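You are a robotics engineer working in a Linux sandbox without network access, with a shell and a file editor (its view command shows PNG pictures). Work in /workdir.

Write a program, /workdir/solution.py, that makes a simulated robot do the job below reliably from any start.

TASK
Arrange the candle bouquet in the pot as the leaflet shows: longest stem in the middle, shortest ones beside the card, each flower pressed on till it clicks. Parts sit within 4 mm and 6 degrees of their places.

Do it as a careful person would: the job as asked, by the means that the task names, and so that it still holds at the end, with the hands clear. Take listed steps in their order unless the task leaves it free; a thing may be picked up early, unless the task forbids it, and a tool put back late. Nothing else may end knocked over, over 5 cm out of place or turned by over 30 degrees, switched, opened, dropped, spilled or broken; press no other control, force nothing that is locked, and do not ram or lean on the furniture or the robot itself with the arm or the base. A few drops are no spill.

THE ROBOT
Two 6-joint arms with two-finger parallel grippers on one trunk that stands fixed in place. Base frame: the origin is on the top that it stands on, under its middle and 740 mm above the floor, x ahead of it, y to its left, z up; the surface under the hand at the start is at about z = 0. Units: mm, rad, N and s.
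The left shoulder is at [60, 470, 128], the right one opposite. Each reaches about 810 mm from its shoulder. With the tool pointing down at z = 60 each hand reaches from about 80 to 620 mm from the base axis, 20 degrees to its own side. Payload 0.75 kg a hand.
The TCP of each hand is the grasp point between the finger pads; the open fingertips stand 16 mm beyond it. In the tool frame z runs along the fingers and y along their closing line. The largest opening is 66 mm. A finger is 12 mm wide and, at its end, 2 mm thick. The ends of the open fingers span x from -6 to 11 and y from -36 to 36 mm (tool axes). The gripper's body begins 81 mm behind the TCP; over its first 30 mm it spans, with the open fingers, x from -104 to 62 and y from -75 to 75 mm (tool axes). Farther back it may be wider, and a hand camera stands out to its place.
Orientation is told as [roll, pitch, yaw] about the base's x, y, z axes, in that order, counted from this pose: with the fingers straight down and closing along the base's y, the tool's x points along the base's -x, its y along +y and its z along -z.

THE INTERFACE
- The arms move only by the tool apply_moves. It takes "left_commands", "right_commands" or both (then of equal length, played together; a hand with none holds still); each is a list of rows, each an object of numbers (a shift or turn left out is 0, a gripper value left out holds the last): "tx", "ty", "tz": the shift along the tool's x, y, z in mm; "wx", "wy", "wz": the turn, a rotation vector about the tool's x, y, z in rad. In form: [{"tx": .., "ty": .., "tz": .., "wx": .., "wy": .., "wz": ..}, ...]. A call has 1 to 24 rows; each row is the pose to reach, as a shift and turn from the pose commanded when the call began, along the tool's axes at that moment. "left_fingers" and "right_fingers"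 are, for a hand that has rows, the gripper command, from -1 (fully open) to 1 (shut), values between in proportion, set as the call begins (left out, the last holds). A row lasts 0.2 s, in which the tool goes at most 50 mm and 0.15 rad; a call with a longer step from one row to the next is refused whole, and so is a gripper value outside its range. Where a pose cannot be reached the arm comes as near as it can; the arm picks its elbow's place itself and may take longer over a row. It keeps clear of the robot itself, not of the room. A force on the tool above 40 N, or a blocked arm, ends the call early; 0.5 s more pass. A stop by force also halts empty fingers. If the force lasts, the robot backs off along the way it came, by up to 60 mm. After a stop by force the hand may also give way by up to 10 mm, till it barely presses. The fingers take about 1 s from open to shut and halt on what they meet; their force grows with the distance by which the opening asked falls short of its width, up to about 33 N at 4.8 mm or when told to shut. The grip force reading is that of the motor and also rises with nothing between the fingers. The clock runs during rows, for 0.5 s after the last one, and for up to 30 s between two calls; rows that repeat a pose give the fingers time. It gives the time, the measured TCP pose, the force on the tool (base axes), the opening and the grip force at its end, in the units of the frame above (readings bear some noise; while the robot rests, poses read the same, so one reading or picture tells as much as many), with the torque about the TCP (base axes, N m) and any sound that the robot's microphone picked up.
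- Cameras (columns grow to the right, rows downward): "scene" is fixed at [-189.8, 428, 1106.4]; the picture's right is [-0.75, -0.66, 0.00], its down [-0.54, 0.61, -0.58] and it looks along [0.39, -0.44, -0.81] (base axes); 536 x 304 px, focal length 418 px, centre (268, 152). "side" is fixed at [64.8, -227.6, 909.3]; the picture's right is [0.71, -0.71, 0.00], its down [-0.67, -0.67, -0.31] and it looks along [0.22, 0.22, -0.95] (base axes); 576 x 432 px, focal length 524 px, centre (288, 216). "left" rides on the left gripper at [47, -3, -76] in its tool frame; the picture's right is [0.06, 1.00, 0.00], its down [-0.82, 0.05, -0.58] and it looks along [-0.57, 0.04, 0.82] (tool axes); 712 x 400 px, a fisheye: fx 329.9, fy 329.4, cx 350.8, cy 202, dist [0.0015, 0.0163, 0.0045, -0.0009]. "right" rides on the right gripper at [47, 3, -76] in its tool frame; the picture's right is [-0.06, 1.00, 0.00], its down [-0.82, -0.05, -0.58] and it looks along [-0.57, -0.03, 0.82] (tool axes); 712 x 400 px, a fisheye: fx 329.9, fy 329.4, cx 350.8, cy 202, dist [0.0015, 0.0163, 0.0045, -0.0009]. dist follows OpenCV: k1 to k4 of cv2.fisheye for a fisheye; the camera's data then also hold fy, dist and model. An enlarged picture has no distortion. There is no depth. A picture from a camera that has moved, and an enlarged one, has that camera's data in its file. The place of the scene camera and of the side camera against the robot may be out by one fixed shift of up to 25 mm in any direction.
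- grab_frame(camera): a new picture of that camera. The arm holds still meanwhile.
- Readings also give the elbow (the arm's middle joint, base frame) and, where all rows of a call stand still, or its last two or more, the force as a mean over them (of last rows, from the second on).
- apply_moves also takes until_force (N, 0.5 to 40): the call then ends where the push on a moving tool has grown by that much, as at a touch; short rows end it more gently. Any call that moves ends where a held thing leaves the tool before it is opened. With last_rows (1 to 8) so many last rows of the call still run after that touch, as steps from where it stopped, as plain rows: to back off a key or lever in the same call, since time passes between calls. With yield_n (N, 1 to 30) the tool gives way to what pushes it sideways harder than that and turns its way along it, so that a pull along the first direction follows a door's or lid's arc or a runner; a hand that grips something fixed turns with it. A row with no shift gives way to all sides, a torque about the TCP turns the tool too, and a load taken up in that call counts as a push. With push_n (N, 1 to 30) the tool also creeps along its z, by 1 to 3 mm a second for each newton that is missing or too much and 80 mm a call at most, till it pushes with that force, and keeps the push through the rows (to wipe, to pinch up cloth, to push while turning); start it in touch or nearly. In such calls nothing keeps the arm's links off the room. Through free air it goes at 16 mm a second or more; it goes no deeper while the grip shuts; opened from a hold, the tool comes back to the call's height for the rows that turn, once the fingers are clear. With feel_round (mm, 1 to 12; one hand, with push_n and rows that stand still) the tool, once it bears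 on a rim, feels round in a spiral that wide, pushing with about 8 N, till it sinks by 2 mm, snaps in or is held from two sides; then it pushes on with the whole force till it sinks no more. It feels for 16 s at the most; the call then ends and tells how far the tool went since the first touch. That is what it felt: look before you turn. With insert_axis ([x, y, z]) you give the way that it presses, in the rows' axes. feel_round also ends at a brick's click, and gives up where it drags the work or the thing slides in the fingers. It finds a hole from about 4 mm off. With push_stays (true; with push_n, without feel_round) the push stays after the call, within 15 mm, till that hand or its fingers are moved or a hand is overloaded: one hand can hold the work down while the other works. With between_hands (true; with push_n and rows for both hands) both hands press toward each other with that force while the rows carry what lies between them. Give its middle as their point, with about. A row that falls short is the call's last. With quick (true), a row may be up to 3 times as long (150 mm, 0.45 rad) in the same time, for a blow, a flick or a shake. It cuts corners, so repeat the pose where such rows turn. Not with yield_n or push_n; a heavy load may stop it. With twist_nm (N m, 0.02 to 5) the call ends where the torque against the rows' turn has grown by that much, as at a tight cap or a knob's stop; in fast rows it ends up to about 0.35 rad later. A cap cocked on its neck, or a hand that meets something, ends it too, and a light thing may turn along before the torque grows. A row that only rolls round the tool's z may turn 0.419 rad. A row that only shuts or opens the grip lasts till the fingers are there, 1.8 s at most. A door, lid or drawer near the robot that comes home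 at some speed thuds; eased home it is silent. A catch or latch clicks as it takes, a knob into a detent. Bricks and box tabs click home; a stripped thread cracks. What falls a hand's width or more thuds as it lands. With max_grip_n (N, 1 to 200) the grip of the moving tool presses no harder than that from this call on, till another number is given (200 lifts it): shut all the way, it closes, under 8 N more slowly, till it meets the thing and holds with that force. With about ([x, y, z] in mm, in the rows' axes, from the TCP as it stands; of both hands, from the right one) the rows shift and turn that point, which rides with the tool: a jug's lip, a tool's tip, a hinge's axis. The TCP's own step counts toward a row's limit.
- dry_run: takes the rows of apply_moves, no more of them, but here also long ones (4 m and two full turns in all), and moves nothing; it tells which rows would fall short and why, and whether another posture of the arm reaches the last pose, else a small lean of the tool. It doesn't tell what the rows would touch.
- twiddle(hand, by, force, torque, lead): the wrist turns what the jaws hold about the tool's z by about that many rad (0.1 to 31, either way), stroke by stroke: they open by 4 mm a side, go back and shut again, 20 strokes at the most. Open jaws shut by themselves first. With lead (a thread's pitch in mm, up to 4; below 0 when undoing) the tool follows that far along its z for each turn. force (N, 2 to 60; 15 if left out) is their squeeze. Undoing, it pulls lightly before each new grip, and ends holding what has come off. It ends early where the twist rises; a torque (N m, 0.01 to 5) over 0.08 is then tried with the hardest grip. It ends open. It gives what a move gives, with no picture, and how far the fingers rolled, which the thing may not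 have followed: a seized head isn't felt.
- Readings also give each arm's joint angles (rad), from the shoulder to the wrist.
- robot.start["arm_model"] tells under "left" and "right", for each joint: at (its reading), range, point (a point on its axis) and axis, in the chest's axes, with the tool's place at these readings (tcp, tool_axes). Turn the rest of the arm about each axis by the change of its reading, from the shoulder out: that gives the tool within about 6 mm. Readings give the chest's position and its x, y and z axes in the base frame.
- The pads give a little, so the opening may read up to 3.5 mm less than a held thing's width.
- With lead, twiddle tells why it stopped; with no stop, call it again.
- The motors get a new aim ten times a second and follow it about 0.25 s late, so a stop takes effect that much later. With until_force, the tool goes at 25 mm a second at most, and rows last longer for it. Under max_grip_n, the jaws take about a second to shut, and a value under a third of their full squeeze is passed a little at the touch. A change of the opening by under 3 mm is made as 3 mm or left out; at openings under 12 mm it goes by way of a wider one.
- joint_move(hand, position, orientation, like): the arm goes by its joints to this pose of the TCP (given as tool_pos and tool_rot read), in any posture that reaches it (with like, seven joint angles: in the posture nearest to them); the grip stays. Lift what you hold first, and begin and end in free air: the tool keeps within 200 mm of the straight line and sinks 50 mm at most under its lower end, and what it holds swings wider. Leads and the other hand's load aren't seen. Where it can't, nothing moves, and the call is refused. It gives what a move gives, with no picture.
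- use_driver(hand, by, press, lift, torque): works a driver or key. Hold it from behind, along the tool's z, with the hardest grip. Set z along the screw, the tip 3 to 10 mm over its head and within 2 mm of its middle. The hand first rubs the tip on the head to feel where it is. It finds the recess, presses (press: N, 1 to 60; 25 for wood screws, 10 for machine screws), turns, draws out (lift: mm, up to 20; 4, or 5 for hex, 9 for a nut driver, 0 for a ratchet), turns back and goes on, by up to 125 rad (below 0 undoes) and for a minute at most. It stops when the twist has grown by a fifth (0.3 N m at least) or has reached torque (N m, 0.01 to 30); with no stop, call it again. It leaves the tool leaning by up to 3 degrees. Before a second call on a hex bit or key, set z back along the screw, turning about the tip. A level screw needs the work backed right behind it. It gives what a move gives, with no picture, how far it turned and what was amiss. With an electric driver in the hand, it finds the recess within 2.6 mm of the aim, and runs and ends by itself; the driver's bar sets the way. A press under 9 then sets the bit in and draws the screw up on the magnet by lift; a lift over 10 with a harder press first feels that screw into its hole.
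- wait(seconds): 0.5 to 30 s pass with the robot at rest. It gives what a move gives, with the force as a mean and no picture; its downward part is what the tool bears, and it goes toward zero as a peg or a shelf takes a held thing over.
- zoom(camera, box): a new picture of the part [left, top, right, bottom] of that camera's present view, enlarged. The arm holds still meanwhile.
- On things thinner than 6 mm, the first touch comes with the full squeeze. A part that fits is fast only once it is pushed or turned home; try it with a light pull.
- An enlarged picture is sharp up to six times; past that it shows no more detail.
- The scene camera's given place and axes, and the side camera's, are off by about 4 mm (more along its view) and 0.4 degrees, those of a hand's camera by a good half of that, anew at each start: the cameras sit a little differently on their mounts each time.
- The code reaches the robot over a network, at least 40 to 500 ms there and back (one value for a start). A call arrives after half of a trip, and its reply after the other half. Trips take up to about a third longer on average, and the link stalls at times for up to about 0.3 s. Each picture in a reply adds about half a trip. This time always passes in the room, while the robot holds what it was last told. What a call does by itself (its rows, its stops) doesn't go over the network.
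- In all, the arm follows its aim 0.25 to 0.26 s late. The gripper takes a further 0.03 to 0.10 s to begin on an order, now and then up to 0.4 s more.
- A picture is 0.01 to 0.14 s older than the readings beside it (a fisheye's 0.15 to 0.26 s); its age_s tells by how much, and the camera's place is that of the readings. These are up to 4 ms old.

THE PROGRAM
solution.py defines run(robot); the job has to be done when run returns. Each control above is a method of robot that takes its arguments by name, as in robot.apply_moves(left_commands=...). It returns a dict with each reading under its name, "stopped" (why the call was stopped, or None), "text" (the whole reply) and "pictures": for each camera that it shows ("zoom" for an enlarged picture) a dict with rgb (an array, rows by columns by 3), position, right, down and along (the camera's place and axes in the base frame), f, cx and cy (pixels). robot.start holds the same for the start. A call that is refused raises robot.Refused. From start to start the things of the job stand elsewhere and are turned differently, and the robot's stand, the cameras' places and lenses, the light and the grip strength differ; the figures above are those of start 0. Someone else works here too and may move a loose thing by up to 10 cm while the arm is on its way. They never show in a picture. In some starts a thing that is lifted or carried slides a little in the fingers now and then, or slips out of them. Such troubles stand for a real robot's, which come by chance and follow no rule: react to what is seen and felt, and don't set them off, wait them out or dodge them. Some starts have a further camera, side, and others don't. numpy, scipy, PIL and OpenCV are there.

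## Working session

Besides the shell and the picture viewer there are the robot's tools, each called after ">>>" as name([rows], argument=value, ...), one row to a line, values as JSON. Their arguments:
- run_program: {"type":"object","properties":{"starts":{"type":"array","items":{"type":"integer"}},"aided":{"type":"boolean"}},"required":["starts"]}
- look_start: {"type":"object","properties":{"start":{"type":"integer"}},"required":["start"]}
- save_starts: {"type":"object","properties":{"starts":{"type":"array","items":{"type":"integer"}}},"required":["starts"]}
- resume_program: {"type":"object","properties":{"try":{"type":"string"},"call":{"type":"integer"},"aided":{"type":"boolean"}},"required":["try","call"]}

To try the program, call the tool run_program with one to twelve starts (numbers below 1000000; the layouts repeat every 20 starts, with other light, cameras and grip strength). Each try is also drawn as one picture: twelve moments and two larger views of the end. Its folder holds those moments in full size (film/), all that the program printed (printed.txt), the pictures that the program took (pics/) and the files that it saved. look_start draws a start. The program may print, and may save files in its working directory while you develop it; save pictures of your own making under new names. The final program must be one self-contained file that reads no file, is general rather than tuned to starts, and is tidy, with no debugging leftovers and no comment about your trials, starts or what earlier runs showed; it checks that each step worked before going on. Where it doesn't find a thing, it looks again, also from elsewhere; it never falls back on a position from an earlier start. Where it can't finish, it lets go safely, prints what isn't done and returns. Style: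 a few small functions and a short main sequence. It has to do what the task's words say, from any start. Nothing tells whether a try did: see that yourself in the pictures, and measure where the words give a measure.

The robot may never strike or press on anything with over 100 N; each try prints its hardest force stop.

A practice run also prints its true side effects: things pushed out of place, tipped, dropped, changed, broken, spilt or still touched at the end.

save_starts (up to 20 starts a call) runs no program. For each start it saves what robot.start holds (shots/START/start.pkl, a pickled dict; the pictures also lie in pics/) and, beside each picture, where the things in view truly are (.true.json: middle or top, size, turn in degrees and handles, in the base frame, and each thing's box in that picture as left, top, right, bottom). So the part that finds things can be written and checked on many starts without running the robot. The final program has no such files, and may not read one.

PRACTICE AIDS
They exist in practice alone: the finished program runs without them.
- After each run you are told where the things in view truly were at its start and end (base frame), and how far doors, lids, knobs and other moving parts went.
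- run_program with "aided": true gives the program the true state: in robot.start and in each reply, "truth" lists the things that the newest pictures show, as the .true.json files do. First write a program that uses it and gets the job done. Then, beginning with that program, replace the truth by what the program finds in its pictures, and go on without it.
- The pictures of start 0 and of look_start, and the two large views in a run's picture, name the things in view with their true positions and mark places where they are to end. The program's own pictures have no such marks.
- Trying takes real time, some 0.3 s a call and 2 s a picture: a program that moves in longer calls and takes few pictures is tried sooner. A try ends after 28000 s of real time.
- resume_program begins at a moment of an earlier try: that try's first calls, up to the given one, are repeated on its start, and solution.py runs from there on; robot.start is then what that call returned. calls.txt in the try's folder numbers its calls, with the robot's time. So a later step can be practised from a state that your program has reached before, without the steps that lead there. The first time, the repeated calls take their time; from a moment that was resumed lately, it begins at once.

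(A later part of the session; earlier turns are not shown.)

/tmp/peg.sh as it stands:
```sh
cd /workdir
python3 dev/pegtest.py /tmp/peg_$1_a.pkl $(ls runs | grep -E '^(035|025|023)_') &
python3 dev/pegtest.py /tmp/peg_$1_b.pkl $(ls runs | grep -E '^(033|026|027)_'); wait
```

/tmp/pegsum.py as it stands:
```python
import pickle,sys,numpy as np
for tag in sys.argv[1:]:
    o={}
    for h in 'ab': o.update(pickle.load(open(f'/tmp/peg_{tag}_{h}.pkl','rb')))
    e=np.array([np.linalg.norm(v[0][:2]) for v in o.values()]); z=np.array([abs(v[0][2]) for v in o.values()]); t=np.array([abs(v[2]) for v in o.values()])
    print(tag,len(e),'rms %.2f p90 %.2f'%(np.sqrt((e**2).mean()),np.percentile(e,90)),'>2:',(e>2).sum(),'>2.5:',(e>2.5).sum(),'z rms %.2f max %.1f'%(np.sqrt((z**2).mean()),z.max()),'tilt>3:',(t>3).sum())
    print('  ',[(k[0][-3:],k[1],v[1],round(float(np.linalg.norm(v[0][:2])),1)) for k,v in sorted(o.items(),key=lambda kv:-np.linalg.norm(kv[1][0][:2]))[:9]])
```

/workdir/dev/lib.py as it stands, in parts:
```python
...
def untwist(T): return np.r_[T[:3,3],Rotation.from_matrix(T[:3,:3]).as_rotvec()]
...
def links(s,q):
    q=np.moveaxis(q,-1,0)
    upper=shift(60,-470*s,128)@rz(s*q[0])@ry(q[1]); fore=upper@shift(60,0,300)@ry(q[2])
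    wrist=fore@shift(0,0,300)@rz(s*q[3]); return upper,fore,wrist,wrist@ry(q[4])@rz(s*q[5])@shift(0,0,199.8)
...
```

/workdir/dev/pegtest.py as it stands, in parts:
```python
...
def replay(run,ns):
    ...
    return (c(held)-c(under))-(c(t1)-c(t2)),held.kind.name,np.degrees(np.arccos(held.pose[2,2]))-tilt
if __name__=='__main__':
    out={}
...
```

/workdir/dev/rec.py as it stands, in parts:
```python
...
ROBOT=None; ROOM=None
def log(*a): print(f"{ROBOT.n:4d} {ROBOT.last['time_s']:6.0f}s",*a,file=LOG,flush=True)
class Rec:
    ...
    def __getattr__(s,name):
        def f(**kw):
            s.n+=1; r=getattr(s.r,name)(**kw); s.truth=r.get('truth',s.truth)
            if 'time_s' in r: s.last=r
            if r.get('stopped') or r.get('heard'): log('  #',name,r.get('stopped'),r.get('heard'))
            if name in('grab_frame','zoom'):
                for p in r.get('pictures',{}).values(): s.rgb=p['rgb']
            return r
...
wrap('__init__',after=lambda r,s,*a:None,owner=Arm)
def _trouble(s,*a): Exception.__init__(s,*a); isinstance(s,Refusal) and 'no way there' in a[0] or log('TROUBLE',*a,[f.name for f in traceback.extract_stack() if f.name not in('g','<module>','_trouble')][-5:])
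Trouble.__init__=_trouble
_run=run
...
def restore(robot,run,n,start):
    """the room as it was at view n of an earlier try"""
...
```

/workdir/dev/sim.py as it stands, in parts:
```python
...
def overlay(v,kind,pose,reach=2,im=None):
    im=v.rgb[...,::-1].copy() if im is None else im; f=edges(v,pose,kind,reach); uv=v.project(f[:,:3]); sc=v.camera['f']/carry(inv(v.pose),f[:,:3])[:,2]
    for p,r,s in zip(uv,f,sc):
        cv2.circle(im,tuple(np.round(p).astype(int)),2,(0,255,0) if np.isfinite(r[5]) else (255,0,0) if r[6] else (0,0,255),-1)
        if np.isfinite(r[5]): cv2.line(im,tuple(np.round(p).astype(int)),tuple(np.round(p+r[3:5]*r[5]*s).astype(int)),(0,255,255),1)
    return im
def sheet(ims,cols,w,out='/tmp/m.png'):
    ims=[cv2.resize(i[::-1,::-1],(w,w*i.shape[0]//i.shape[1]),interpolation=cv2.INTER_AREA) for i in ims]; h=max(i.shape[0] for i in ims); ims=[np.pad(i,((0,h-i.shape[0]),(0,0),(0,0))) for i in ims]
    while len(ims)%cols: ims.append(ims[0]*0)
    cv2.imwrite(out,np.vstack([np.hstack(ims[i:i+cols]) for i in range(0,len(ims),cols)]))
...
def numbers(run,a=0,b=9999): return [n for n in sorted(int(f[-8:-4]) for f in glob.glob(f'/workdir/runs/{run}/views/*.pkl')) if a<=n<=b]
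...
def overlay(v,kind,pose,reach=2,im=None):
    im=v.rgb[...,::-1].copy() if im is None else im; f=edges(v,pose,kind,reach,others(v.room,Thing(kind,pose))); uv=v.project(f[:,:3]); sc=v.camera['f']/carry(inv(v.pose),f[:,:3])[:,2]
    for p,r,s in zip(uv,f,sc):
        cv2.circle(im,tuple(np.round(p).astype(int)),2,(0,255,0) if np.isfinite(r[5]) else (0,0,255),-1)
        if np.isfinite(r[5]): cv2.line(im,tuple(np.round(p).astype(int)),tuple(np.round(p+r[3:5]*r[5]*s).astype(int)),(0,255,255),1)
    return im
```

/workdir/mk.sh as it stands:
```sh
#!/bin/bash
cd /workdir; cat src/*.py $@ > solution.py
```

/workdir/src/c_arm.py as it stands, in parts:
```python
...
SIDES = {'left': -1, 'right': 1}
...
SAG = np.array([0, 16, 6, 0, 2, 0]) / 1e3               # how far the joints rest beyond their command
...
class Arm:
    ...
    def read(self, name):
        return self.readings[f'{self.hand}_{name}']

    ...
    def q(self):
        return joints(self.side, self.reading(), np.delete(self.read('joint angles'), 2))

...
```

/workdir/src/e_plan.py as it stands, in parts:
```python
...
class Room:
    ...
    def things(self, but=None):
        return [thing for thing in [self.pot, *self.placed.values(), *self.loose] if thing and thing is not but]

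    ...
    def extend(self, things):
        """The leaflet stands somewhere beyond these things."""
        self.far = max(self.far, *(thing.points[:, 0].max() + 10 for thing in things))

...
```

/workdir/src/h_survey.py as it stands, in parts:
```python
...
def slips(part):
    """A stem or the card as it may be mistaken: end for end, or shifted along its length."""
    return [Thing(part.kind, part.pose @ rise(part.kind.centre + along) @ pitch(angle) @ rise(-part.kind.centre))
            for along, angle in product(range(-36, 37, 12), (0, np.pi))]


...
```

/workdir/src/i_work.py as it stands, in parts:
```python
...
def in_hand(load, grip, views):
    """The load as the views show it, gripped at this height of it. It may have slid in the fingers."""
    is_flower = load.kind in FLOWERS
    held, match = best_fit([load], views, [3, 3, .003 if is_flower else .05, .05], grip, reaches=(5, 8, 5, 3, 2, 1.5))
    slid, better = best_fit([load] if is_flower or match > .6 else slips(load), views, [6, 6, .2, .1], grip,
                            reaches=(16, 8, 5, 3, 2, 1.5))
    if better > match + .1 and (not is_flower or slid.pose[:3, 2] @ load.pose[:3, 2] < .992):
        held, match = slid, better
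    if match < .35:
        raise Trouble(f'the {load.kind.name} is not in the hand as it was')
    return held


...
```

```bash
cd /workdir && ./lg 025_start61 820 850 | grep -v settle; ./lg 026_start71 655 690 | grep -v settle; cat > /tmp/v2.py <<'E'
exec(open('/workdir/dev/pegtest.py').read().split("if __name__")[0])
src=open('/workdir/src/i_work.py').read().replace("reaches=(5, 8, 5, 3, 2, 1.5))","shake=(.05,1),reaches=(5, 8, 5, 3, 2, 1.5))").replace("reaches=(16, 8, 5, 3, 2, 1.5))","shake=(.05,1),reaches=(16, 8, 5, 3, 2, 1.5))"); exec(src)
_b=best_fit; ims=[]
def best_fit(things,views,*a,**k):
    r=_b(things,views,*a,**k); print('  fit m%.2f'%r[1],untwist(inv(things[0].pose)@r[0].pose)*[1,1,1,57,57,57]); 
    if k['reaches'][0]==5: ims.extend(overlay(v,r[0].kind,r[0].pose) for v in views)
    return r
for run,n in ('025_start61',831),('026_start71',669):
    print(replay(run,numbers(run,0,n)[-2:]))
sheet(ims,2,600)
E
python3 /tmp/v2.py
```

```text
821 took gap 36.1 [0.8, -1.1, -5.1]
831 find_again [827, 831] short[350.3 6.6 86.3 y-175 t0.1](351 4 87 y-52 t0) m0.86 d [ 0.8 -0.8 -0.2 -0. -0.1 0. ]
831 in_hand [827, 831] rose[352.0 9.5 177.1 y-175 t0.5](352 7 176 y-174 t1) m0.60 d [-0. -2.8 1.2 -0. -0. -0. ]
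831 in_hand [827, 831] rose[352.4 10.2 176.3 y-175 t2.9](352 7 176 y-174 t1) m0.71 d [-1.2 -4. 0.4 -1.6 2.1 -0.1]
831 corr 2.2
840 find_again [836, 840] short[351.9 5.3 86.6 y-175 t0.1](351 4 87 y-52 t0) m0.83 d [-1.4 1.4 0.3 -0. -0. 0. ]
840 in_hand [836, 840] rose[352.1 6.3 149.2 y-175 t0.4](351 4 149 y-174 t0) m0.62 d [-1.4 0.3 -1. -0. 0. -0. ]
840 in_hand [836, 840] rose[352.0 6.5 149.1 y-175 t2.8](351 4 149 y-174 t0) m0.67 d [-2.1 -0.3 -1.1 -1.3 2.7 -0.1]
840 corr 1.2
846 lower [-0.3 0.3 0.2] [1.2, -0.2, 2.2] gap 36.1
658 took gap 31.9 [0.4, -2.2, -5.9]
669 find_again [665, 669] mediu[283.8 118.0 104.6 y76 t0.8](284 112 106 y-3 t0) m0.78 d [ 2.2 0.3 0. -0. 0. 0. ]
669 in_hand [665, 669] tulip[284.0 117.4 219.5 y75 t0.3](282 116 220 y105 t2) m0.44 d [0.9 0.2 5.6 0. 0. 0. ]
669 in_hand [665, 669] tulip[281.7 121.6 220.0 y75 t3.1](282 116 220 y105 t2) m0.88 d [ 4. 2.3 6. -2.8 1.1 -0. ]
669 corr 2.6
679 find_again [675, 679] mediu[282.1 117.1 105.0 y76 t0.4](284 112 106 y-3 t0) m0.81 d [-1.5 1.9 0.4 0.4 0.1 -0. ]
679 in_hand [675, 679] tulip[280.1 122.0 194.3 y76 t0.2](281 118 194 y106 t2) m0.73 d [ 2.4 3.7 0.7 0. -0. -0. ]
679 in_hand [675, 679] tulip[280.1 121.3 194.7 y76 t4.2](281 118 194 y106 t2) m0.78 d [ 2.9 4.6 1.1 2.6 -3.1 0. ]
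679 corr 4.6
689 find_again [685, 689] mediu[283.5 116.3 104.7 y76 t0.4](284 112 106 y-3 t0) m0.83 d [-0.5 -1.3 -0.3 0.2 0.1 -0. ]
689 in_hand [685, 689] tulip[282.1 115.7 194.5 y75 t0.2](282 112 194 y105 t2) m0.86 d [-0.2 -0.8 0. 0. -0. 0. ]
689 in_hand [685, 689] tulip[282.2 117.7 194.5 y75 t1.2](282 112 194 y105 t2) m0.95 d [ 2.2 -0.5 0. -0.2 -1.3 -0. ]
689 corr 0.9
  fit m0.38 [-3.8 -6.6 -1.8 -0.   0.  -0.1]
  fit m0.54 [ -5.1 -10.5  -1.4  -4.4   2.3   0.1]
(array([ 4.2,  4. , -1.2]), 'rose', np.float64(-0.4625763793854122))
  fit m0.75 [ 1.7  1.8  5.7 -0.   0.  -0. ]
  fit m0.95 [ 4.4  4.   5.8  0.1 -0.4 -0. ]
(array([ 0.9, -3.5,  1.1]), 'tulip', np.float64(-1.7274676632358947))
```

View /tmp/m.png

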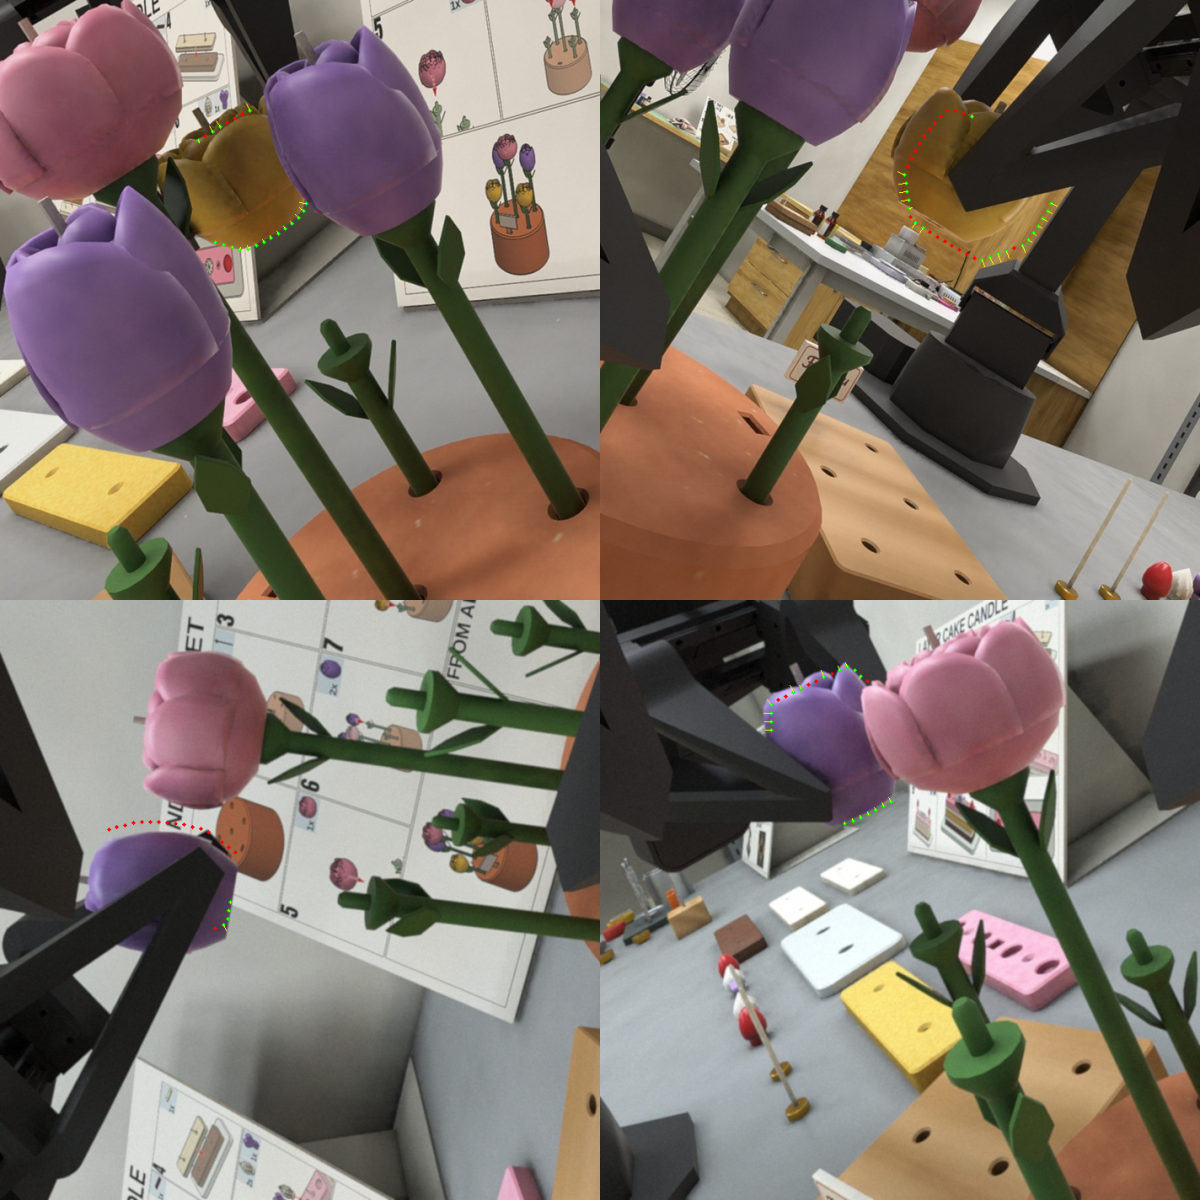

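```bash
cd /workdir && python3 - <<'E'
def sub(p,a,b):
    s=open(p).read(); assert s.count(a)==1,(p,a); open(p,'w').write(s.replace(a,b))
sub('src/i_work.py','''    held, match = best_fit([load], views, [3, 3, .003 if is_flower else .05, .05], grip, reaches=(5, 8, 5, 3, 2, 1.5))
    slid, better = best_fit([load] if is_flower or match > .6 else slips(load), views, [6, 6, .2, .1], grip,
''','''    tilt, shake = (.003, (.05, 1)) if is_flower else (.05, .05)     # a slim stem says little of the cameras' heights
    held, match = best_fit([load], views, [3, 3, tilt, .05], grip, shake, reaches=(5, 8, 5, 3, 2, 1.5))
    slid, better = best_fit([load] if is_flower or match > .6 else slips(load), views, [6, 6, .2, .1], grip, shake,
''')
s=open('dev/rec.py').read()
if 'SWINGS' not in s:
    s=s.replace("def _trouble(s,*a):","""SWINGS=open('swings.txt','w')
_call=Arm.call
def _logged(s,control,**k):
    if control!='joint_move': return _call(s,control,**k)
    q0=s.q; t0=ROBOT.last['time_s']; c0=time.process_time()-getattr(ROBOT,'cpu',0)
    try: r=_call(s,control,**k)
    except Refusal: print(ROBOT.n,s.hand,'refused',*q0.round(3),*np.delete(k['like'],2).round(3),file=SWINGS,flush=True); raise
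    print(ROBOT.n,s.hand,'%.2f %.2f'%(r['time_s']-t0,c0),*q0.round(3),*np.delete(k['like'],2).round(3),*s.q.round(3),'%.0f'%norm(s.read('force')),file=SWINGS,flush=True); return r
Arm.call=_logged
def _trouble(s,*a):""").replace("if 'time_s' in r: s.last=r","if 'time_s' in r: s.last=r; s.cpu=time.process_time()")
    open('dev/rec.py','w').write(s)
E
bash /tmp/peg.sh new; python3 /tmp/pegsum.py new; cat dev/t4.py | head -20; ./lg 033_start227 1005 1036 | cut -c1-120; sed -n '1018,1026p' runs/033_start227/calls.txt
```

```text
new 315 rms 0.96 p90 1.35 >2: 5 >2.5: 2 z rms 1.16 max 2.6 tilt>3: 12
   [('t61', 831, 'rose', 5.8), ('t71', 669, 'tulip', 3.6), ('t92', 1073, 'rose', 2.4), ('211', 1128, 'rose', 2.2), ('t63', 893, 'rose', 2.0), ('t89', 1197, 'rose', 2.0), ('211', 1074, 'rose', 1.9), ('t81', 937, 'peony', 1.9), ('211', 1152, 'rose', 1.8)]
def run(robot):
    room=restore(robot,'017_start10',980,10); L,R=room.arms; place=PLACES[5]
    try:
      for k in range(5):
        off=check(room,L,place); park(room,L)
        if norm(off[:2])<3:
            log('# lean it'); move=best_move(room,room.placed[place],room.pot.pose@place.pose); seize(room,move); a=RANDOM.uniform(0,7)
            move.arm.settle(shift([4*np.cos(a),4*np.sin(a),0])@move.arm.tool(),[0,0,6],1); let_go(move.arm); park(room,move.arm); check(room,L,place); park(room,L)
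        straighten(room,place); park(room,L); park(room,R)
      check(room,L,place); L.call('wait',seconds=30); L.call('wait',seconds=30); check(room,L,place)
    except Exception: log(traceback.format_exc())
1005 # apply_moves None snap
1005 lower [ 0.2 1.6 14.2] [0.0, -1.0, 19.3] gap 36.3
1006 creep [ 0. -0.3 0.2] [-2.0, -4.3, -3.9]
1006 let go right [-2.0, -4.3, -3.9] 36.2
1021 check [1016, 1021] rose[285.3 -14.2 138.9 y-87 t0.0](285 -10 139 y-118 t1) m0.63 d [ 0.9 -0.1 0.4 0. 0. 0. ]
1021 CHECK 8 1.0 [-0. -0.9 0.4] true 1.1 t1
1027 refit [1025] greet[312.9 122.1 37.4 y93 t4.4](309 127 38 y-85 t0) m0.77 d [ -2. -12. 37.4 -11.7 -0.6 -0.4]
1034 refit [1025, 1032] greet[310.0 121.7 37.8 y94 t1.3](309 127 38 y-85 t0) m0.69 d [-1.6 -6.1 37. -6.3 -1.6 1.3]
1034 PLAN greet[310.0 121.7 37.8 y94 t1.3](309 127 38 y-85 t0) right merit -28.3 tilt 90 z 48 w 42 10 RELAY [ 188.6 -241
1034 TROUBLE the greeting pick cannot be brought to its place ['run', 'run', 'attempt', 'arrange', 'work']
1034 SURVEY
1018 1581.5 s wait
1019 1581.8 s zoom
1020 1584.0 s joint_move
1021 1585.3 s joint_move
1022 1586.6 s wait
1023 1586.8 s zoom
1024 1588.3 s wait
1025 1588.5 s grab_frame
1026 1590.8 s joint_move
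```

```bash
cd /workdir && cat > dev/goon.py <<'E'

def run(robot):
    global Room
    room=restore(robot,'033_start227',1021,227); Room=lambda r:room
    try: _run(ROBOT)
    except Exception: log(traceback.format_exc())
    log('END',len(ROOM.placed))
E
./mk.sh dev/rec.py dev/goon.py
```

```text
(no output)
```

>>> resume_program(try="033_start227", call=1019, aided=true)

```text
start 227: the program ran to its end; ended at 1582 s after 0 calls; force stops 0; side effects: none; picture: runs/040_start227/film.png
truly, at the start (base frame, mm): terracotta pot middle [345.0, -12.0, 38.0], turned -87.0 degrees; long flower stem middle [424.0, 195.0, 86.0], turned -86.0 degrees; medium flower stem middle [428.0, 137.0, 67.0], turned -86.0 degrees; medium flower stem middle [364.0, 189.0, 67.0], turned -86.0 degrees; short flower stem middle [368.0, 133.0, 48.0], turned -86.0 degrees; short flower stem middle [304.0, 184.0, 48.0], turned -86.0 degrees; greeting pick middle [308.0, 128.0, 38.0], turned -86.0 degrees; pink peony candle middle [387.0, -156.0, 20.0], turned -35.0 degrees; purple tulip candle middle [211.0, -109.0, 23.0], turned -81.0 degrees; purple tulip candle middle [373.0, -233.0, 17.0], turned 80.0 degrees; yellow rose candle middle [147.0, -121.0, 19.0], turned -157.0 degrees; yellow rose candle middle [175.0, -202.0, 19.0], turned 121.0 degrees; stem block middle [366.0, 161.0, 14.0], turned -86.0 degrees; brass-footed wick middle [230.0, 325.0, 45.0], turned -90.0 degrees; yellow wax layer middle [320.0, 340.0, 8.0], turned -90.0 degrees; leaflet middle [571.0, -30.0, 133.0], turned -90.0 degrees
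truly, at the end (base frame, mm): terracotta pot middle [303.0, 30.0, 38.0], turned -87.0 degrees; long flower stem middle [309.0, 31.0, 125.0], turned -102.0 degrees; medium flower stem middle [337.0, -2.0, 106.0], turned -102.0 degrees; medium flower stem middle [333.0, 64.0, 106.0], turned 144.0 degrees; short flower stem middle [281.0, 67.0, 87.0], turned 81.0 degrees; short flower stem middle [286.0, -9.0, 87.0], turned -84.0 degrees; greeting pick middle [309.0, 127.0, 38.0], turned -85.0 degrees; pink peony candle middle [313.0, 31.0, 215.0], turned -93.0 degrees; purple tulip candle middle [334.0, 62.0, 180.0], turned -131.0 degrees; purple tulip candle middle [337.0, -2.0, 180.0], turned -58.0 degrees; yellow rose candle middle [288.0, -9.0, 139.0], turned -117.0 degrees; yellow rose candle middle [281.0, 67.0, 139.0], turned 161.0 degrees; stem block middle [366.0, 160.0, 14.0], turned -85.0 degrees; brass-footed wick middle [230.0, 325.0, 45.0], turned -90.0 degrees; yellow wax layer middle [320.0, 340.0, 8.0], turned -90.0 degrees; leaflet middle [571.0, -30.0, 133.0], turned -90.0 degrees
```

```bash
cd /workdir && cat runs/040_start227/log.txt | tail -20
```

```text
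  File "solution.py", line 1163, in survey
    park(room, arm)
    ~~~~^^^^^^^^^^^
  File "solution.py", line 570, in park
    travel(room, arm, REST)
    ~~~~~~^^^^^^^^^^^^^^^^^
  File "solution.py", line 563, in travel
    arm.swing(q)
    ~~~~~~~~~^^^
  File "solution.py", line 363, in swing
    self.call('joint_move', hand=self.hand, position=pose[:3, 3].tolist(), like=np.insert(q - SAG, 2, 0).tolist(),
    ~~~~~~~~~^^^^^^^^^^^^^^^^^^^^^^^^^^^^^^^^^^^^^^^^^^^^^^^^^^^^^^^^^^^^^^^^^^^^^^^^^^^^^^^^^^^^^^^^^^^^^^^^^^^^^
              orientation=Rotation.from_matrix(pose[:3, :3] @ DOWNWARD).as_euler('xyz').tolist())
              ^^^^^^^^^^^^^^^^^^^^^^^^^^^^^^^^^^^^^^^^^^^^^^^^^^^^^^^^^^^^^^^^^^^^^^^^^^^^^^^^^^^
  File "solution.py", line 1653, in _logged
    q0=s.q; t0=ROBOT.last['time_s']; c0=time.process_time()-getattr(ROBOT,'cpu',0)
                                        ~~~~~~~~~~~~~~~~~~~^~~~~~~~~~~~~~~~~~~~~~~
TypeError: unsupported operand type(s) for -: 'float' and 'function'

   0   1581s END 10
```

```bash
cd /workdir && sed -i "s/getattr(ROBOT,'cpu',0)/ROBOT.__dict__.get('cpu',0)/" dev/rec.py && ./mk.sh dev/rec.py dev/goon.py
```

```text
(no output)
```

>>> resume_program(try="033_start227", call=1019, aided=true)

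```text
start 227: the program ran to its end; ended at 2541 s after 581 calls; force stops 0; side effects: none; picture: runs/041_start227/film.png
truly, at the start (base frame, mm): terracotta pot middle [345.0, -12.0, 38.0], turned -87.0 degrees; long flower stem middle [424.0, 195.0, 86.0], turned -86.0 degrees; medium flower stem middle [428.0, 137.0, 67.0], turned -86.0 degrees; medium flower stem middle [364.0, 189.0, 67.0], turned -86.0 degrees; short flower stem middle [368.0, 133.0, 48.0], turned -86.0 degrees; short flower stem middle [304.0, 184.0, 48.0], turned -86.0 degrees; greeting pick middle [308.0, 128.0, 38.0], turned -86.0 degrees; pink peony candle middle [387.0, -156.0, 20.0], turned -35.0 degrees; purple tulip candle middle [211.0, -109.0, 23.0], turned -81.0 degrees; purple tulip candle middle [373.0, -233.0, 17.0], turned 80.0 degrees; yellow rose candle middle [147.0, -121.0, 19.0], turned -157.0 degrees; yellow rose candle middle [175.0, -202.0, 19.0], turned 121.0 degrees; stem block middle [366.0, 161.0, 14.0], turned -86.0 degrees; brass-footed wick middle [230.0, 325.0, 45.0], turned -90.0 degrees; yellow wax layer middle [320.0, 340.0, 8.0], turned -90.0 degrees; leaflet middle [571.0, -30.0, 133.0], turned -90.0 degrees
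truly, at the end (base frame, mm): terracotta pot middle [290.0, 15.0, 38.0], turned -105.0 degrees; long flower stem middle [294.0, 14.0, 125.0], turned -119.0 degrees; medium flower stem middle [313.0, -26.0, 106.0], turned -96.0 degrees; medium flower stem middle [330.0, 40.0, 106.0], turned 126.0 degrees; short flower stem middle [280.0, 57.0, 87.0], turned 63.0 degrees; short flower stem middle [261.0, -17.0, 87.0], turned -102.0 degrees; greeting pick middle [245.0, 27.0, 77.0], turned 75.0 degrees; pink peony candle middle [294.0, 15.0, 215.0], turned -110.0 degrees; purple tulip candle middle [330.0, 40.0, 180.0], turned -149.0 degrees; purple tulip candle middle [313.0, -26.0, 180.0], turned -52.0 degrees; yellow rose candle middle [261.0, -17.0, 139.0], turned -135.0 degrees; yellow rose candle middle [280.0, 57.0, 139.0], turned 144.0 degrees; yellow wax layer middle [320.0, 340.0, 8.0], turned -90.0 degrees; brass-footed wick middle [230.0, 395.0, 45.0], turned -90.0 degrees; brass-footed wick middle [230.0, 325.0, 45.0], turned -90.0 degrees; pink wax layer middle [405.0, 340.0, 7.0], turned -90.0 degrees
The bouquet is finished.
```

```bash
cd /workdir; ./mk.sh dev/rec.py; ./lg 041_start227; cat > dev/swings.py <<'E'
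"""durations of joint moves against their size"""
exec(open('/workdir/dev/sim.py').read())
R=[]
for run in sys.argv[1:]:
    for l in open(f'/workdir/runs/{run}/swings.txt'):
        w=l.split()
        if w[2]=='refused': print(run,l.strip()); continue
        v=np.array(w[2:],float); a,b,e=v[2:8],v[8:14],v[14:20]; T=links(SIDES[w[1]],np.linspace(a,b,21))[2][:,:3,3]
        R.append((run,w[0],v[0]-v[1],abs(b-a).max(),norm(np.diff(T,axis=0),axis=1).sum(),abs(e-b-SAG).max(),v[20],a,b))
t,d,L,err,F=(np.array([r[i] for r in R]) for i in range(2,7))
best=min(((np.percentile(abs(res-np.median(res)),70),k1,k2,np.median(res)) for k1 in np.arange(.6,1.8,.05) for k2 in np.arange(0,.006,.0002) for res in [t-np.maximum(k1*d,k2*L)])); print(len(R),best)
res=t-np.maximum(best[1]*d,best[2]*L)-best[3]; print('residuals',np.percentile(res,[1,10,50,90,99]).round(2).tolist(),'end error',np.percentile(err,[50,99,100]).round(3).tolist(),'force',np.percentile(F,[50,99,100]))
np.set_printoptions(precision=2)
for i in list(np.argsort(-res)[:5])+list(np.argsort(-err)[:3]): print(*R[i][:2],'t %.1f d %.2f L %.0f res %.2f err %.2f F %.0f'%(t[i],d[i],L[i],res[i],err[i],F[i]),*R[i][7:])
E
python3 dev/swings.py 041_start227
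```

```text
52 PLAN TURN slot_merit -9.2 right 1 angle -20 merit 8.3 pot[303.3 25.3 75.0 y-88 t0.0](303 30 38 y-87 t0) -> pot[284.7 12.0 75.0 
143 PLAN greet[310.7 121.2 36.9 y94 t0.7](309 127 38 y-85 t0) left merit 5.7 tilt 30 z 59 w 42 10 
220 CHECK 10 0.4 [-0.3 -0.2 -0.2] true 1.1 t0
230 CHECK 5 4.4 [ 4.2 0.7 -1.1] true 5.3 t2
240 CHECK 6 3.3 [-2.5 -1.9 -0.8] true 3.7 t2
250 CHECK 7 3.7 [-0.8 -3.5 -1.1] true 3.7 t2
250 # STRAIGHTEN tulip [-0.7 -3.1 0. ]
286 CHECK 5 5.3 [ 5.1 1.2 -1. ] true 5.3 t2
296 CHECK 6 3.9 [-3.1 -2. -1.1] true 3.7 t2
306 CHECK 7 3.3 [-2.7 -1.5 -1.1] true 3.2 t2
306 # STRAIGHTEN tulip [-2.6 -2. 0. ]
338 CHECK 5 4.9 [ 4.6 1.4 -1. ] true 5.3 t2
349 CHECK 6 3.8 [-3.1 -2.1 -1. ] true 3.7 t2
358 CHECK 7 3.6 [-2.6 -2.2 -1.2] true 3.8 t2
358 # STRAIGHTEN tulip [-3. -3. 0.]
393 CHECK 5 5.4 [ 5.2 1.2 -1.1] true 5.3 t2
403 CHECK 6 4.0 [-3.4 -1.9 -1. ] true 3.7 t2
413 CHECK 7 3.4 [-2.8 -1.6 -1. ] true 3.8 t2
413 # STRAIGHTEN tulip [-3.8 -2.8 0. ]
446 CHECK 5 5.2 [ 5. 0.8 -1.2] true 5.3 t2
457 CHECK 6 4.0 [-3.2 -2.2 -1.1] true 3.7 t2
469 CHECK 7 1.3 [-0.1 -0.2 -1.3] true 0.8 t0
469 # STRAIGHTEN tulip [-2.9 -1.9 0. ]
503 CHECK 5 5.2 [ 5. 0.7 -1.4] true 5.3 t2
514 CHECK 6 1.2 [-0.2 0.2 -1.2] true 1.0 t0
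525 CHECK 7 1.1 [-0. 0.6 -1. ] true 0.7 t0
525 # STRAIGHTEN peony [4.5 0.7 0. ]
555 CHECK 5 2.2 [ 1.7 -0.2 -1.4] true 1.2 t0
566 CHECK 6 1.3 [ 0.6 -0.2 -1.2] true 1.0 t0
578 CHECK 7 1.2 [ 0.3 0.6 -1. ] true 0.7 t0
581 END 11
041_start227 175 right refused 1.108 -0.251 1.401 -0.675 1.633 0.327 0.886 0.111 1.272 -1.496 0.077 0.415
041_start227 568 left refused 0.907 -0.289 1.593 2.456 -1.25 -2.37 0.726 0.017 1.489 1.616 0.147 -1.983
241 (np.float64(0.27449999999999997), np.float64(0.7500000000000001), np.float64(0.0012000000000000001), np.float64(1.2992499999999998))
residuals [-0.45, -0.37, 0.0, 0.27, 0.6] end error [0.011, 0.039, 0.048] force [ 8.  13.6 15. ]
041_start227 556 t 2.9 d 1.24 L 357 res 0.63 err 0.01 F 7 [ 1.43 -0.2   2.06  2.46 -0.62 -1.4 ] [ 0.9  -0.12  1.58  2.08  0.62 -1.98]
041_start227 227 t 3.0 d 1.49 L 377 res 0.61 err 0.01 F 3 [ 0.67 -0.04  1.81  0.68  1.05 -1.73] [ 1.05 -0.2   1.53  1.54 -0.44 -1.67]
041_start227 236 t 3.1 d 1.65 L 387 res 0.60 err 0.01 F 10 [ 0.57  0.73  0.77  0.83  1.86 -2.37] [ 0.85  0.18  1.12  1.3   0.21 -2.28]
041_start227 504 t 2.7 d 1.14 L 223 res 0.59 err 0.01 F 8 [ 1.46 -0.22  2.14  2.2  -0.47 -0.69] [ 0.95  0.02  1.57  1.35  0.67 -1.46]
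041_start227 452 t 3.0 d 1.53 L 377 res 0.58 err 0.02 F 13 [ 0.63  0.73  0.74  0.75  1.82 -2.54] [ 0.96  0.31  0.94  0.88  0.29 -2.58]
041_start227 570 t 1.8 d 0.71 L 111 res -0.03 err 0.05 F 5 [ 0.82 -0.14  1.55  2.05 -0.56 -2.19] [ 0.73  0.02  1.49  1.62  0.15 -1.98]
041_start227 292 t 3.1 d 1.63 L 373 res 0.57 err 0.04 F 10 [ 0.56  0.59  1.08 -2.25 -1.52  0.19] [ 0.93  0.18  1.19 -1.48  0.11  0.45]
041_start227 575 t 1.8 d 0.82 L 167 res -0.11 err 0.04 F 7 [ 0.85 -0.    1.55  1.52  0.73 -1.58] [ 1.16 -0.39  1.7   2.3  -0.08 -1.58]
```

```bash
cd /workdir && ./mk.sh && rm -rf old/src_j && cp -r src old/src_j && awk '{ if (length($0)>m) m=length($0) } END {print m, NR}' solution.py && (python3 -m pyflakes solution.py 2>&1 | head -5); grep -nE "open\(|truth|pickle" solution.py | head; md5sum solution.py
cat dev/judge.py
```

```text
127 1574
python3.13: No module named pyflakes
df0474e498242a894d0b8786a58e8394  solution.py
"""stdin lines: start | pot x y yaw | L x y z | M.. M.. S.. S.. | card x y z yaw | peony | tulips | roses  (just the numbers, in the printed order)"""
import sys,re,numpy as np
G={'L':[(0,4,125)],'M':[(34,32,106),(-34,32,106)],'S':[(38,-20,87),(-38,-20,87)],'C':[(0,-46,77)],'P':[(0,4,215)],'T':[(34,32,180),(-34,32,180)],'R':[(38,-20,139),(-38,-20,139)]}
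for line in sys.stdin:
    v=[float(x) for x in re.findall(r'-?\d+\.?\d*',line)]
    if not v: continue
    s,px,py,yaw=v[:4]; v=v[4:]; a=np.radians(yaw); R=np.array([[np.cos(a),np.sin(a)],[-np.sin(a),np.cos(a)]]); out=[]
    for k in 'LMMSSCPTTRR':
        p=v[:3]; v=v[3:]; l=np.r_[R@(np.array(p[:2])-[px,py]),p[2]]
        out.append((k,min(np.linalg.norm(l-g) for g in G[k])))
        if k=='C': cy=(v.pop(0)-yaw+90)%180-90
    print(int(s),'worst %.1f'%max(d for _,d in out),' '.join('%s%.1f'%o for o in out),'card turn %.0f'%cy, 'LEFTOVER' if v else '')
```

>>> run_program(starts=[300,301,302,303,304,305])

```text
start 300: the program ran to its end; ended at 1535 s after 1144 calls; force stops 0; side effects: none; picture: runs/042_start300/film.png
truly, at the start (base frame, mm): terracotta pot middle [368.0, -29.0, 38.0], turned -88.0 degrees; long flower stem middle [406.0, 184.0, 86.0], turned -89.0 degrees; medium flower stem middle [407.0, 125.0, 67.0], turned -89.0 degrees; medium flower stem middle [346.0, 180.0, 67.0], turned -89.0 degrees; short flower stem middle [347.0, 124.0, 48.0], turned -89.0 degrees; short flower stem middle [286.0, 178.0, 48.0], turned -89.0 degrees; greeting pick middle [287.0, 122.0, 38.0], turned -89.0 degrees; pink peony candle middle [404.0, -167.0, 20.0], turned 164.0 degrees; purple tulip candle middle [331.0, -144.0, 23.0], turned -78.0 degrees; purple tulip candle middle [317.0, -242.0, 17.0], turned -21.0 degrees; yellow rose candle middle [262.0, -60.0, 19.0], turned -150.0 degrees; yellow rose candle middle [158.0, -53.0, 19.0], turned 8.0 degrees; stem block middle [347.0, 152.0, 14.0], turned -89.0 degrees; brass-footed wick middle [230.0, 325.0, 45.0], turned -90.0 degrees; yellow wax layer middle [320.0, 340.0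, 8.0], turned -90.0 degrees; pink wax layer middle [405.0, 340.0, 7.0], turned -90.0 degrees
truly, at the end (base frame, mm): terracotta pot middle [368.0, -29.0, 38.0], turned -88.0 degrees; long flower stem middle [371.0, -29.0, 125.0], turned -70.0 degrees; medium flower stem middle [401.0, -62.0, 106.0], turned -29.0 degrees; medium flower stem middle [398.0, 6.0, 106.0], turned -59.0 degrees; short flower stem middle [345.0, 8.0, 87.0], turned 17.0 degrees; short flower stem middle [349.0, -68.0, 87.0], turned -121.0 degrees; greeting pick middle [322.0, -31.0, 77.0], turned -88.0 degrees; pink peony candle middle [371.0, -29.0, 215.0], turned 105.0 degrees; purple tulip candle middle [398.0, 6.0, 180.0], turned -174.0 degrees; purple tulip candle middle [401.0, -62.0, 180.0], turned -60.0 degrees; yellow rose candle middle [344.0, 7.0, 139.0], turned -159.0 degrees; yellow rose candle middle [349.0, -68.0, 139.0], turned -88.0 degrees; brass-footed wick middle [230.0, 395.0, 45.0], turned -90.0 degrees; yellow wax layer middle [320.0, 340.0, 8.0], turned -90.0 degrees; brass-footed wick middle [230.0, 325.0, 45.0], turned -90.0 degrees; pink wax layer middle [405.0, 340.0, 7.0], turned -90.0 degrees
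The bouquet is finished.

start 301: the program ran to its end; ended at 1747 s after 1161 calls; force stops 0; side effects: none; picture: runs/042_start301/film.png
truly, at the start (base frame, mm): terracotta pot middle [315.0, -18.0, 38.0], turned -176.0 degrees; long flower stem middle [313.0, 191.0, 86.0], turned -107.0 degrees; medium flower stem middle [296.0, 135.0, 67.0], turned -107.0 degrees; medium flower stem middle [255.0, 206.0, 67.0], turned -107.0 degrees; short flower stem middle [239.0, 153.0, 48.0], turned -107.0 degrees; short flower stem middle [198.0, 224.0, 48.0], turned -107.0 degrees; greeting pick middle [181.0, 171.0, 38.0], turned -107.0 degrees; pink peony candle middle [464.0, -58.0, 20.0], turned 18.0 degrees; purple tulip candle middle [402.0, -134.0, 17.0], turned 75.0 degrees; purple tulip candle middle [336.0, -150.0, 17.0], turned -34.0 degrees; yellow rose candle middle [152.0, -79.0, 19.0], turned 161.0 degrees; yellow rose candle middle [287.0, -253.0, 19.0], turned 110.0 degrees; stem block middle [247.0, 179.0, 14.0], turned -107.0 degrees; brass-footed wick middle [280.0, 375.0, 45.0], turned -90.0 degrees; yellow wax layer middle [370.0, 390.0, 8.0], turned -90.0 degrees; pink wax layer middle [455.0, 390.0, 7.0], turned -90.0 degrees
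truly, at the end (base frame, mm): terracotta pot middle [315.0, -18.0, 38.0], turned -175.0 degrees; long flower stem middle [315.0, -22.0, 125.0], turned -90.0 degrees; medium flower stem middle [351.0, -47.0, 106.0], turned -93.0 degrees; medium flower stem middle [284.0, -53.0, 106.0], turned 54.0 degrees; short flower stem middle [351.0, 5.0, 87.0], turned -54.0 degrees; short flower stem middle [275.0, -1.0, 87.0], turned 90.0 degrees; greeting pick middle [311.0, 28.0, 77.0], turned -175.0 degrees; pink peony candle middle [315.0, -22.0, 215.0], turned 33.0 degrees; purple tulip candle middle [284.0, -53.0, 180.0], turned 73.0 degrees; purple tulip candle middle [351.0, -47.0, 180.0], turned -46.0 degrees; yellow rose candle middle [349.0, 6.0, 139.0], turned 164.0 degrees; yellow rose candle middle [275.0, 0.0, 139.0], turned 117.0 degrees; brass-footed wick middle [280.0, 375.0, 45.0], turned -90.0 degrees; brass-footed wick middle [280.0, 445.0, 45.0], turned -90.0 degrees; yellow wax layer middle [370.0, 390.0, 8.0], turned -90.0 degrees; pink wax layer middle [455.0, 390.0, 7.0], turned -90.0 degrees
Trouble: the tulip is not where it was.
The bouquet is finished.

start 302: the program ran to its end; ended at 1567 s after 1131 calls; force stops 0; side effects: none; picture: runs/042_start302/film.png
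truly, at the start (base frame, mm): terracotta pot middle [368.0, 17.0, 38.0], turned -88.0 degrees; long flower stem middle [392.0, 231.0, 86.0], turned -86.0 degrees; medium flower stem middle [396.0, 173.0, 67.0], turned -86.0 degrees; medium flower stem middle [332.0, 225.0, 67.0], turned -86.0 degrees; short flower stem middle [336.0, 169.0, 48.0], turned -86.0 degrees; short flower stem middle [272.0, 220.0, 48.0], turned -86.0 degrees; greeting pick middle [276.0, 164.0, 38.0], turned -86.0 degrees; pink peony candle middle [433.0, -97.0, 20.0], turned -68.0 degrees; purple tulip candle middle [321.0, -122.0, 17.0], turned -49.0 degrees; purple tulip candle middle [359.0, -191.0, 17.0], turned 172.0 degrees; yellow rose candle middle [172.0, -59.0, 19.0], turned 50.0 degrees; yellow rose candle middle [324.0, -257.0, 19.0], turned 22.0 degrees; stem block middle [334.0, 197.0, 14.0], turned -86.0 degrees; brass-footed wick middle [280.0, 375.0, 45.0], turned -90.0 degrees; yellow wax layer middle [370.0, 390.0, 8.0], turned -90.0 degrees; leaflet middle [648.0, 51.0, 133.0], turned -91.0 degrees
truly, at the end (base frame, mm): terracotta pot middle [368.0, 16.0, 38.0], turned -88.0 degrees; long flower stem middle [373.0, 17.0, 125.0], turned -69.0 degrees; medium flower stem middle [401.0, -17.0, 106.0], turned -90.0 degrees; medium flower stem middle [399.0, 51.0, 106.0], turned -56.0 degrees; short flower stem middle [347.0, 53.0, 87.0], turned 57.0 degrees; short flower stem middle [349.0, -22.0, 87.0], turned -85.0 degrees; greeting pick middle [322.0, 15.0, 77.0], turned -88.0 degrees; pink peony candle middle [373.0, 17.0, 215.0], turned -20.0 degrees; purple tulip candle middle [399.0, 51.0, 180.0], turned 62.0 degrees; purple tulip candle middle [401.0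, -17.0, 180.0], turned -73.0 degrees; yellow rose candle middle [349.0, -22.0, 139.0], turned -55.0 degrees; yellow rose candle middle [347.0, 53.0, 139.0], turned 34.0 degrees; brass-footed wick middle [280.0, 375.0, 45.0], turned -90.0 degrees; brass-footed wick middle [280.0, 445.0, 45.0], turned -90.0 degrees; yellow wax layer middle [370.0, 390.0, 8.0], turned -90.0 degrees; pink wax layer middle [455.0, 390.0, 7.0], turned -90.0 degrees
The bouquet is finished.

start 303: the program ran to its end; ended at 1665 s after 1165 calls; force stops 0; side effects: none; picture: runs/042_start303/film.png
truly, at the start (base frame, mm): terracotta pot middle [355.0, -20.0, 38.0], turned -87.0 degrees; long flower stem middle [288.0, 196.0, 86.0], turned -69.0 degrees; medium flower stem middle [309.0, 142.0, 67.0], turned -69.0 degrees; medium flower stem middle [233.0, 172.0, 67.0], turned -69.0 degrees; short flower stem middle [253.0, 120.0, 48.0], turned -69.0 degrees; short flower stem middle [177.0, 150.0, 48.0], turned -69.0 degrees; greeting pick middle [197.0, 98.0, 38.0], turned -69.0 degrees; pink peony candle middle [359.0, -159.0, 20.0], turned -134.0 degrees; purple tulip candle middle [227.0, -81.0, 17.0], turned 168.0 degrees; purple tulip candle middle [261.0, -229.0, 17.0], turned 69.0 degrees; yellow rose candle middle [157.0, -96.0, 19.0], turned -111.0 degrees; yellow rose candle middle [71.0, -99.0, 19.0], turned -24.0 degrees; stem block middle [243.0, 146.0, 14.0], turned -69.0 degrees; leaflet middle [602.0, -126.0, 133.0], turned -90.0 degrees; brass-footed wick middle [230.0, 325.0, 45.0], turned -90.0 degrees; yellow wax layer middle [320.0, 340.0, 8.0], turned -90.0 degrees
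truly, at the end (base frame, mm): terracotta pot middle [355.0, -20.0, 38.0], turned -87.0 degrees; long flower stem middle [359.0, -20.0, 125.0], turned -35.0 degrees; medium flower stem middle [389.0, -53.0, 106.0], turned -24.0 degrees; medium flower stem middle [385.0, 15.0, 106.0], turned -27.0 degrees; short flower stem middle [337.0, -59.0, 87.0], turned 80.0 degrees; short flower stem middle [333.0, 17.0, 87.0], turned -54.0 degrees; greeting pick middle [309.0, -23.0, 77.0], turned 93.0 degrees; pink peony candle middle [359.0, -20.0, 215.0], turned -165.0 degrees; purple tulip candle middle [385.0, 15.0, 180.0], turned 64.0 degrees; purple tulip candle middle [389.0, -53.0, 180.0], turned -73.0 degrees; yellow rose candle middle [333.0, 17.0, 139.0], turned -9.0 degrees; yellow rose candle middle [337.0, -59.0, 139.0], turned -138.0 degrees; yellow wax layer middle [320.0, 340.0, 8.0], turned -90.0 degrees; brass-footed wick middle [230.0, 395.0, 45.0], turned -90.0 degrees; brass-footed wick middle [230.0, 325.0, 45.0], turned -90.0 degrees; pink wax layer middle [405.0, 340.0, 7.0], turned -90.0 degrees
The bouquet is finished.

start 304: the program ran to its end; ended at 2351 s after 1558 calls; force stops 0; side effects: none; picture: runs/042_start304/film.png
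truly, at the start (base frame, mm): terracotta pot middle [393.0, 26.0, 38.0], turned -2.0 degrees; long flower stem middle [329.0, 227.0, 86.0], turned -85.0 degrees; medium flower stem middle [334.0, 169.0, 67.0], turned -85.0 degrees; medium flower stem middle [270.0, 219.0, 67.0], turned -85.0 degrees; short flower stem middle [275.0, 163.0, 48.0], turned -85.0 degrees; short flower stem middle [210.0, 213.0, 48.0], turned -85.0 degrees; greeting pick middle [215.0, 158.0, 38.0], turned -85.0 degrees; pink peony candle middle [363.0, -189.0, 20.0], turned -78.0 degrees; purple tulip candle middle [230.0, 17.0, 17.0], turned 158.0 degrees; purple tulip candle middle [302.0, -117.0, 17.0], turned -98.0 degrees; yellow rose candle middle [224.0, -137.0, 19.0], turned 164.0 degrees; yellow rose candle middle [40.0, -100.0, 19.0], turned 99.0 degrees; stem block middle [272.0, 191.0, 14.0], turned -85.0 degrees; brass-footed wick middle [230.0, 375.0, 45.0], turned -90.0 degrees; yellow wax layer middle [320.0, 390.0, 8.0], turned -90.0 degrees; leaflet middle [586.0, 51.0, 133.0], turned -92.0 degrees
truly, at the end (base frame, mm): terracotta pot middle [393.0, 25.0, 38.0], turned -1.0 degrees; long flower stem middle [393.0, 30.0, 125.0], turned -42.0 degrees; medium flower stem middle [429.0, 56.0, 106.0], turned -60.0 degrees; medium flower stem middle [359.0, 58.0, 106.0], turned 51.0 degrees; short flower stem middle [431.0, 4.0, 87.0], turned -72.0 degrees; short flower stem middle [354.0, 6.0, 87.0], turned -64.0 degrees; greeting pick middle [286.0, -289.0, 2.0], turned -43.0 degrees; pink peony candle middle [393.0, 30.0, 215.0], turned -24.0 degrees; purple tulip candle middle [431.0, 56.0, 180.0], turned 59.0 degrees; purple tulip candle middle [356.0,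 59.0, 180.0], turned 161.0 degrees; yellow rose candle middle [354.0, 6.0, 139.0], turned -144.0 degrees; yellow rose candle middle [431.0, 4.0, 139.0], turned 11.0 degrees; brass-footed wick middle [230.0, 375.0, 45.0], turned -90.0 degrees; yellow wax layer middle [320.0, 390.0, 8.0], turned -90.0 degrees; brass-footed wick middle [230.0, 445.0, 45.0], turned -90.0 degrees; pink wax layer middle [405.0, 390.0, 7.0], turned -90.0 degrees
Trouble: the greeting pick is not between the fingers.
Trouble: the greeting pick is not between the fingers.
Trouble: the greeting pick is not between the fingers.
Trouble: the greeting pick is not between the fingers.
Trouble: the greeting pick is not between the fingers.
Trouble: the greeting pick is not between the fingers.
Trouble: the greeting pick is not between the fingers.
Not done: greeting pick.

start 305: the program ran to its end; ended at 1851 s after 1280 calls; force stops 0; side effects: none; picture: runs/042_start305/film.png
truly, at the start (base frame, mm): terracotta pot middle [385.0, 36.0, 38.0], turned -87.0 degrees; long flower stem middle [395.0, 209.0, 86.0], turned -105.0 degrees; medium flower stem middle [380.0, 152.0, 67.0], turned -105.0 degrees; medium flower stem middle [336.0, 222.0, 67.0], turned -105.0 degrees; short flower stem middle [322.0, 167.0, 48.0], turned -105.0 degrees; short flower stem middle [278.0, 237.0, 48.0], turned -105.0 degrees; greeting pick middle [264.0, 182.0, 38.0], turned -105.0 degrees; pink peony candle middle [475.0, -108.0, 20.0], turned 104.0 degrees; purple tulip candle middle [383.0, -79.0, 17.0], turned 169.0 degrees; purple tulip candle middle [295.0, -217.0, 17.0], turned 3.0 degrees; yellow rose candle middle [391.0, -152.0, 19.0], turned -112.0 degrees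; yellow rose candle middle [160.0, -56.0, 19.0], turned -43.0 degrees; stem block middle [329.0, 195.0, 14.0], turned -105.0 degrees; brass-footed wick middle [280.0, 375.0, 45.0], turned -90.0 degrees; yellow wax layer middle [370.0, 390.0, 8.0], turned -90.0 degrees; leaflet middle [644.0, 20.0, 133.0], turned -90.0 degrees
truly, at the end (base frame, mm): terracotta pot middle [385.0, 36.0, 38.0], turned -87.0 degrees; long flower stem middle [389.0, 37.0, 125.0], turned -86.0 degrees; medium flower stem middle [418.0, 3.0, 106.0], turned -30.0 degrees; medium flower stem middle [415.0, 71.0, 106.0], turned -79.0 degrees; short flower stem middle [367.0, -3.0, 87.0], turned 37.0 degrees; short flower stem middle [363.0, 73.0, 87.0], turned 58.0 degrees; greeting pick middle [338.0, 33.0, 77.0], turned -87.0 degrees; pink peony candle middle [389.0, 37.0, 215.0], turned 175.0 degrees; purple tulip candle middle [418.0, 3.0, 180.0], turned -70.0 degrees; purple tulip candle middle [415.0, 71.0, 180.0], turned -140.0 degrees; yellow rose candle middle [367.0, -3.0, 139.0], turned -54.0 degrees; yellow rose candle middle [363.0, 73.0, 139.0], turned 63.0 degrees; brass-footed wick middle [280.0, 375.0, 45.0], turned -90.0 degrees; brass-footed wick middle [280.0, 445.0, 45.0], turned -90.0 degrees; yellow wax layer middle [370.0, 390.0, 8.0], turned -90.0 degrees; pink wax layer middle [455.0, 390.0, 7.0], turned -90.0 degrees
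The bouquet is finished.
```

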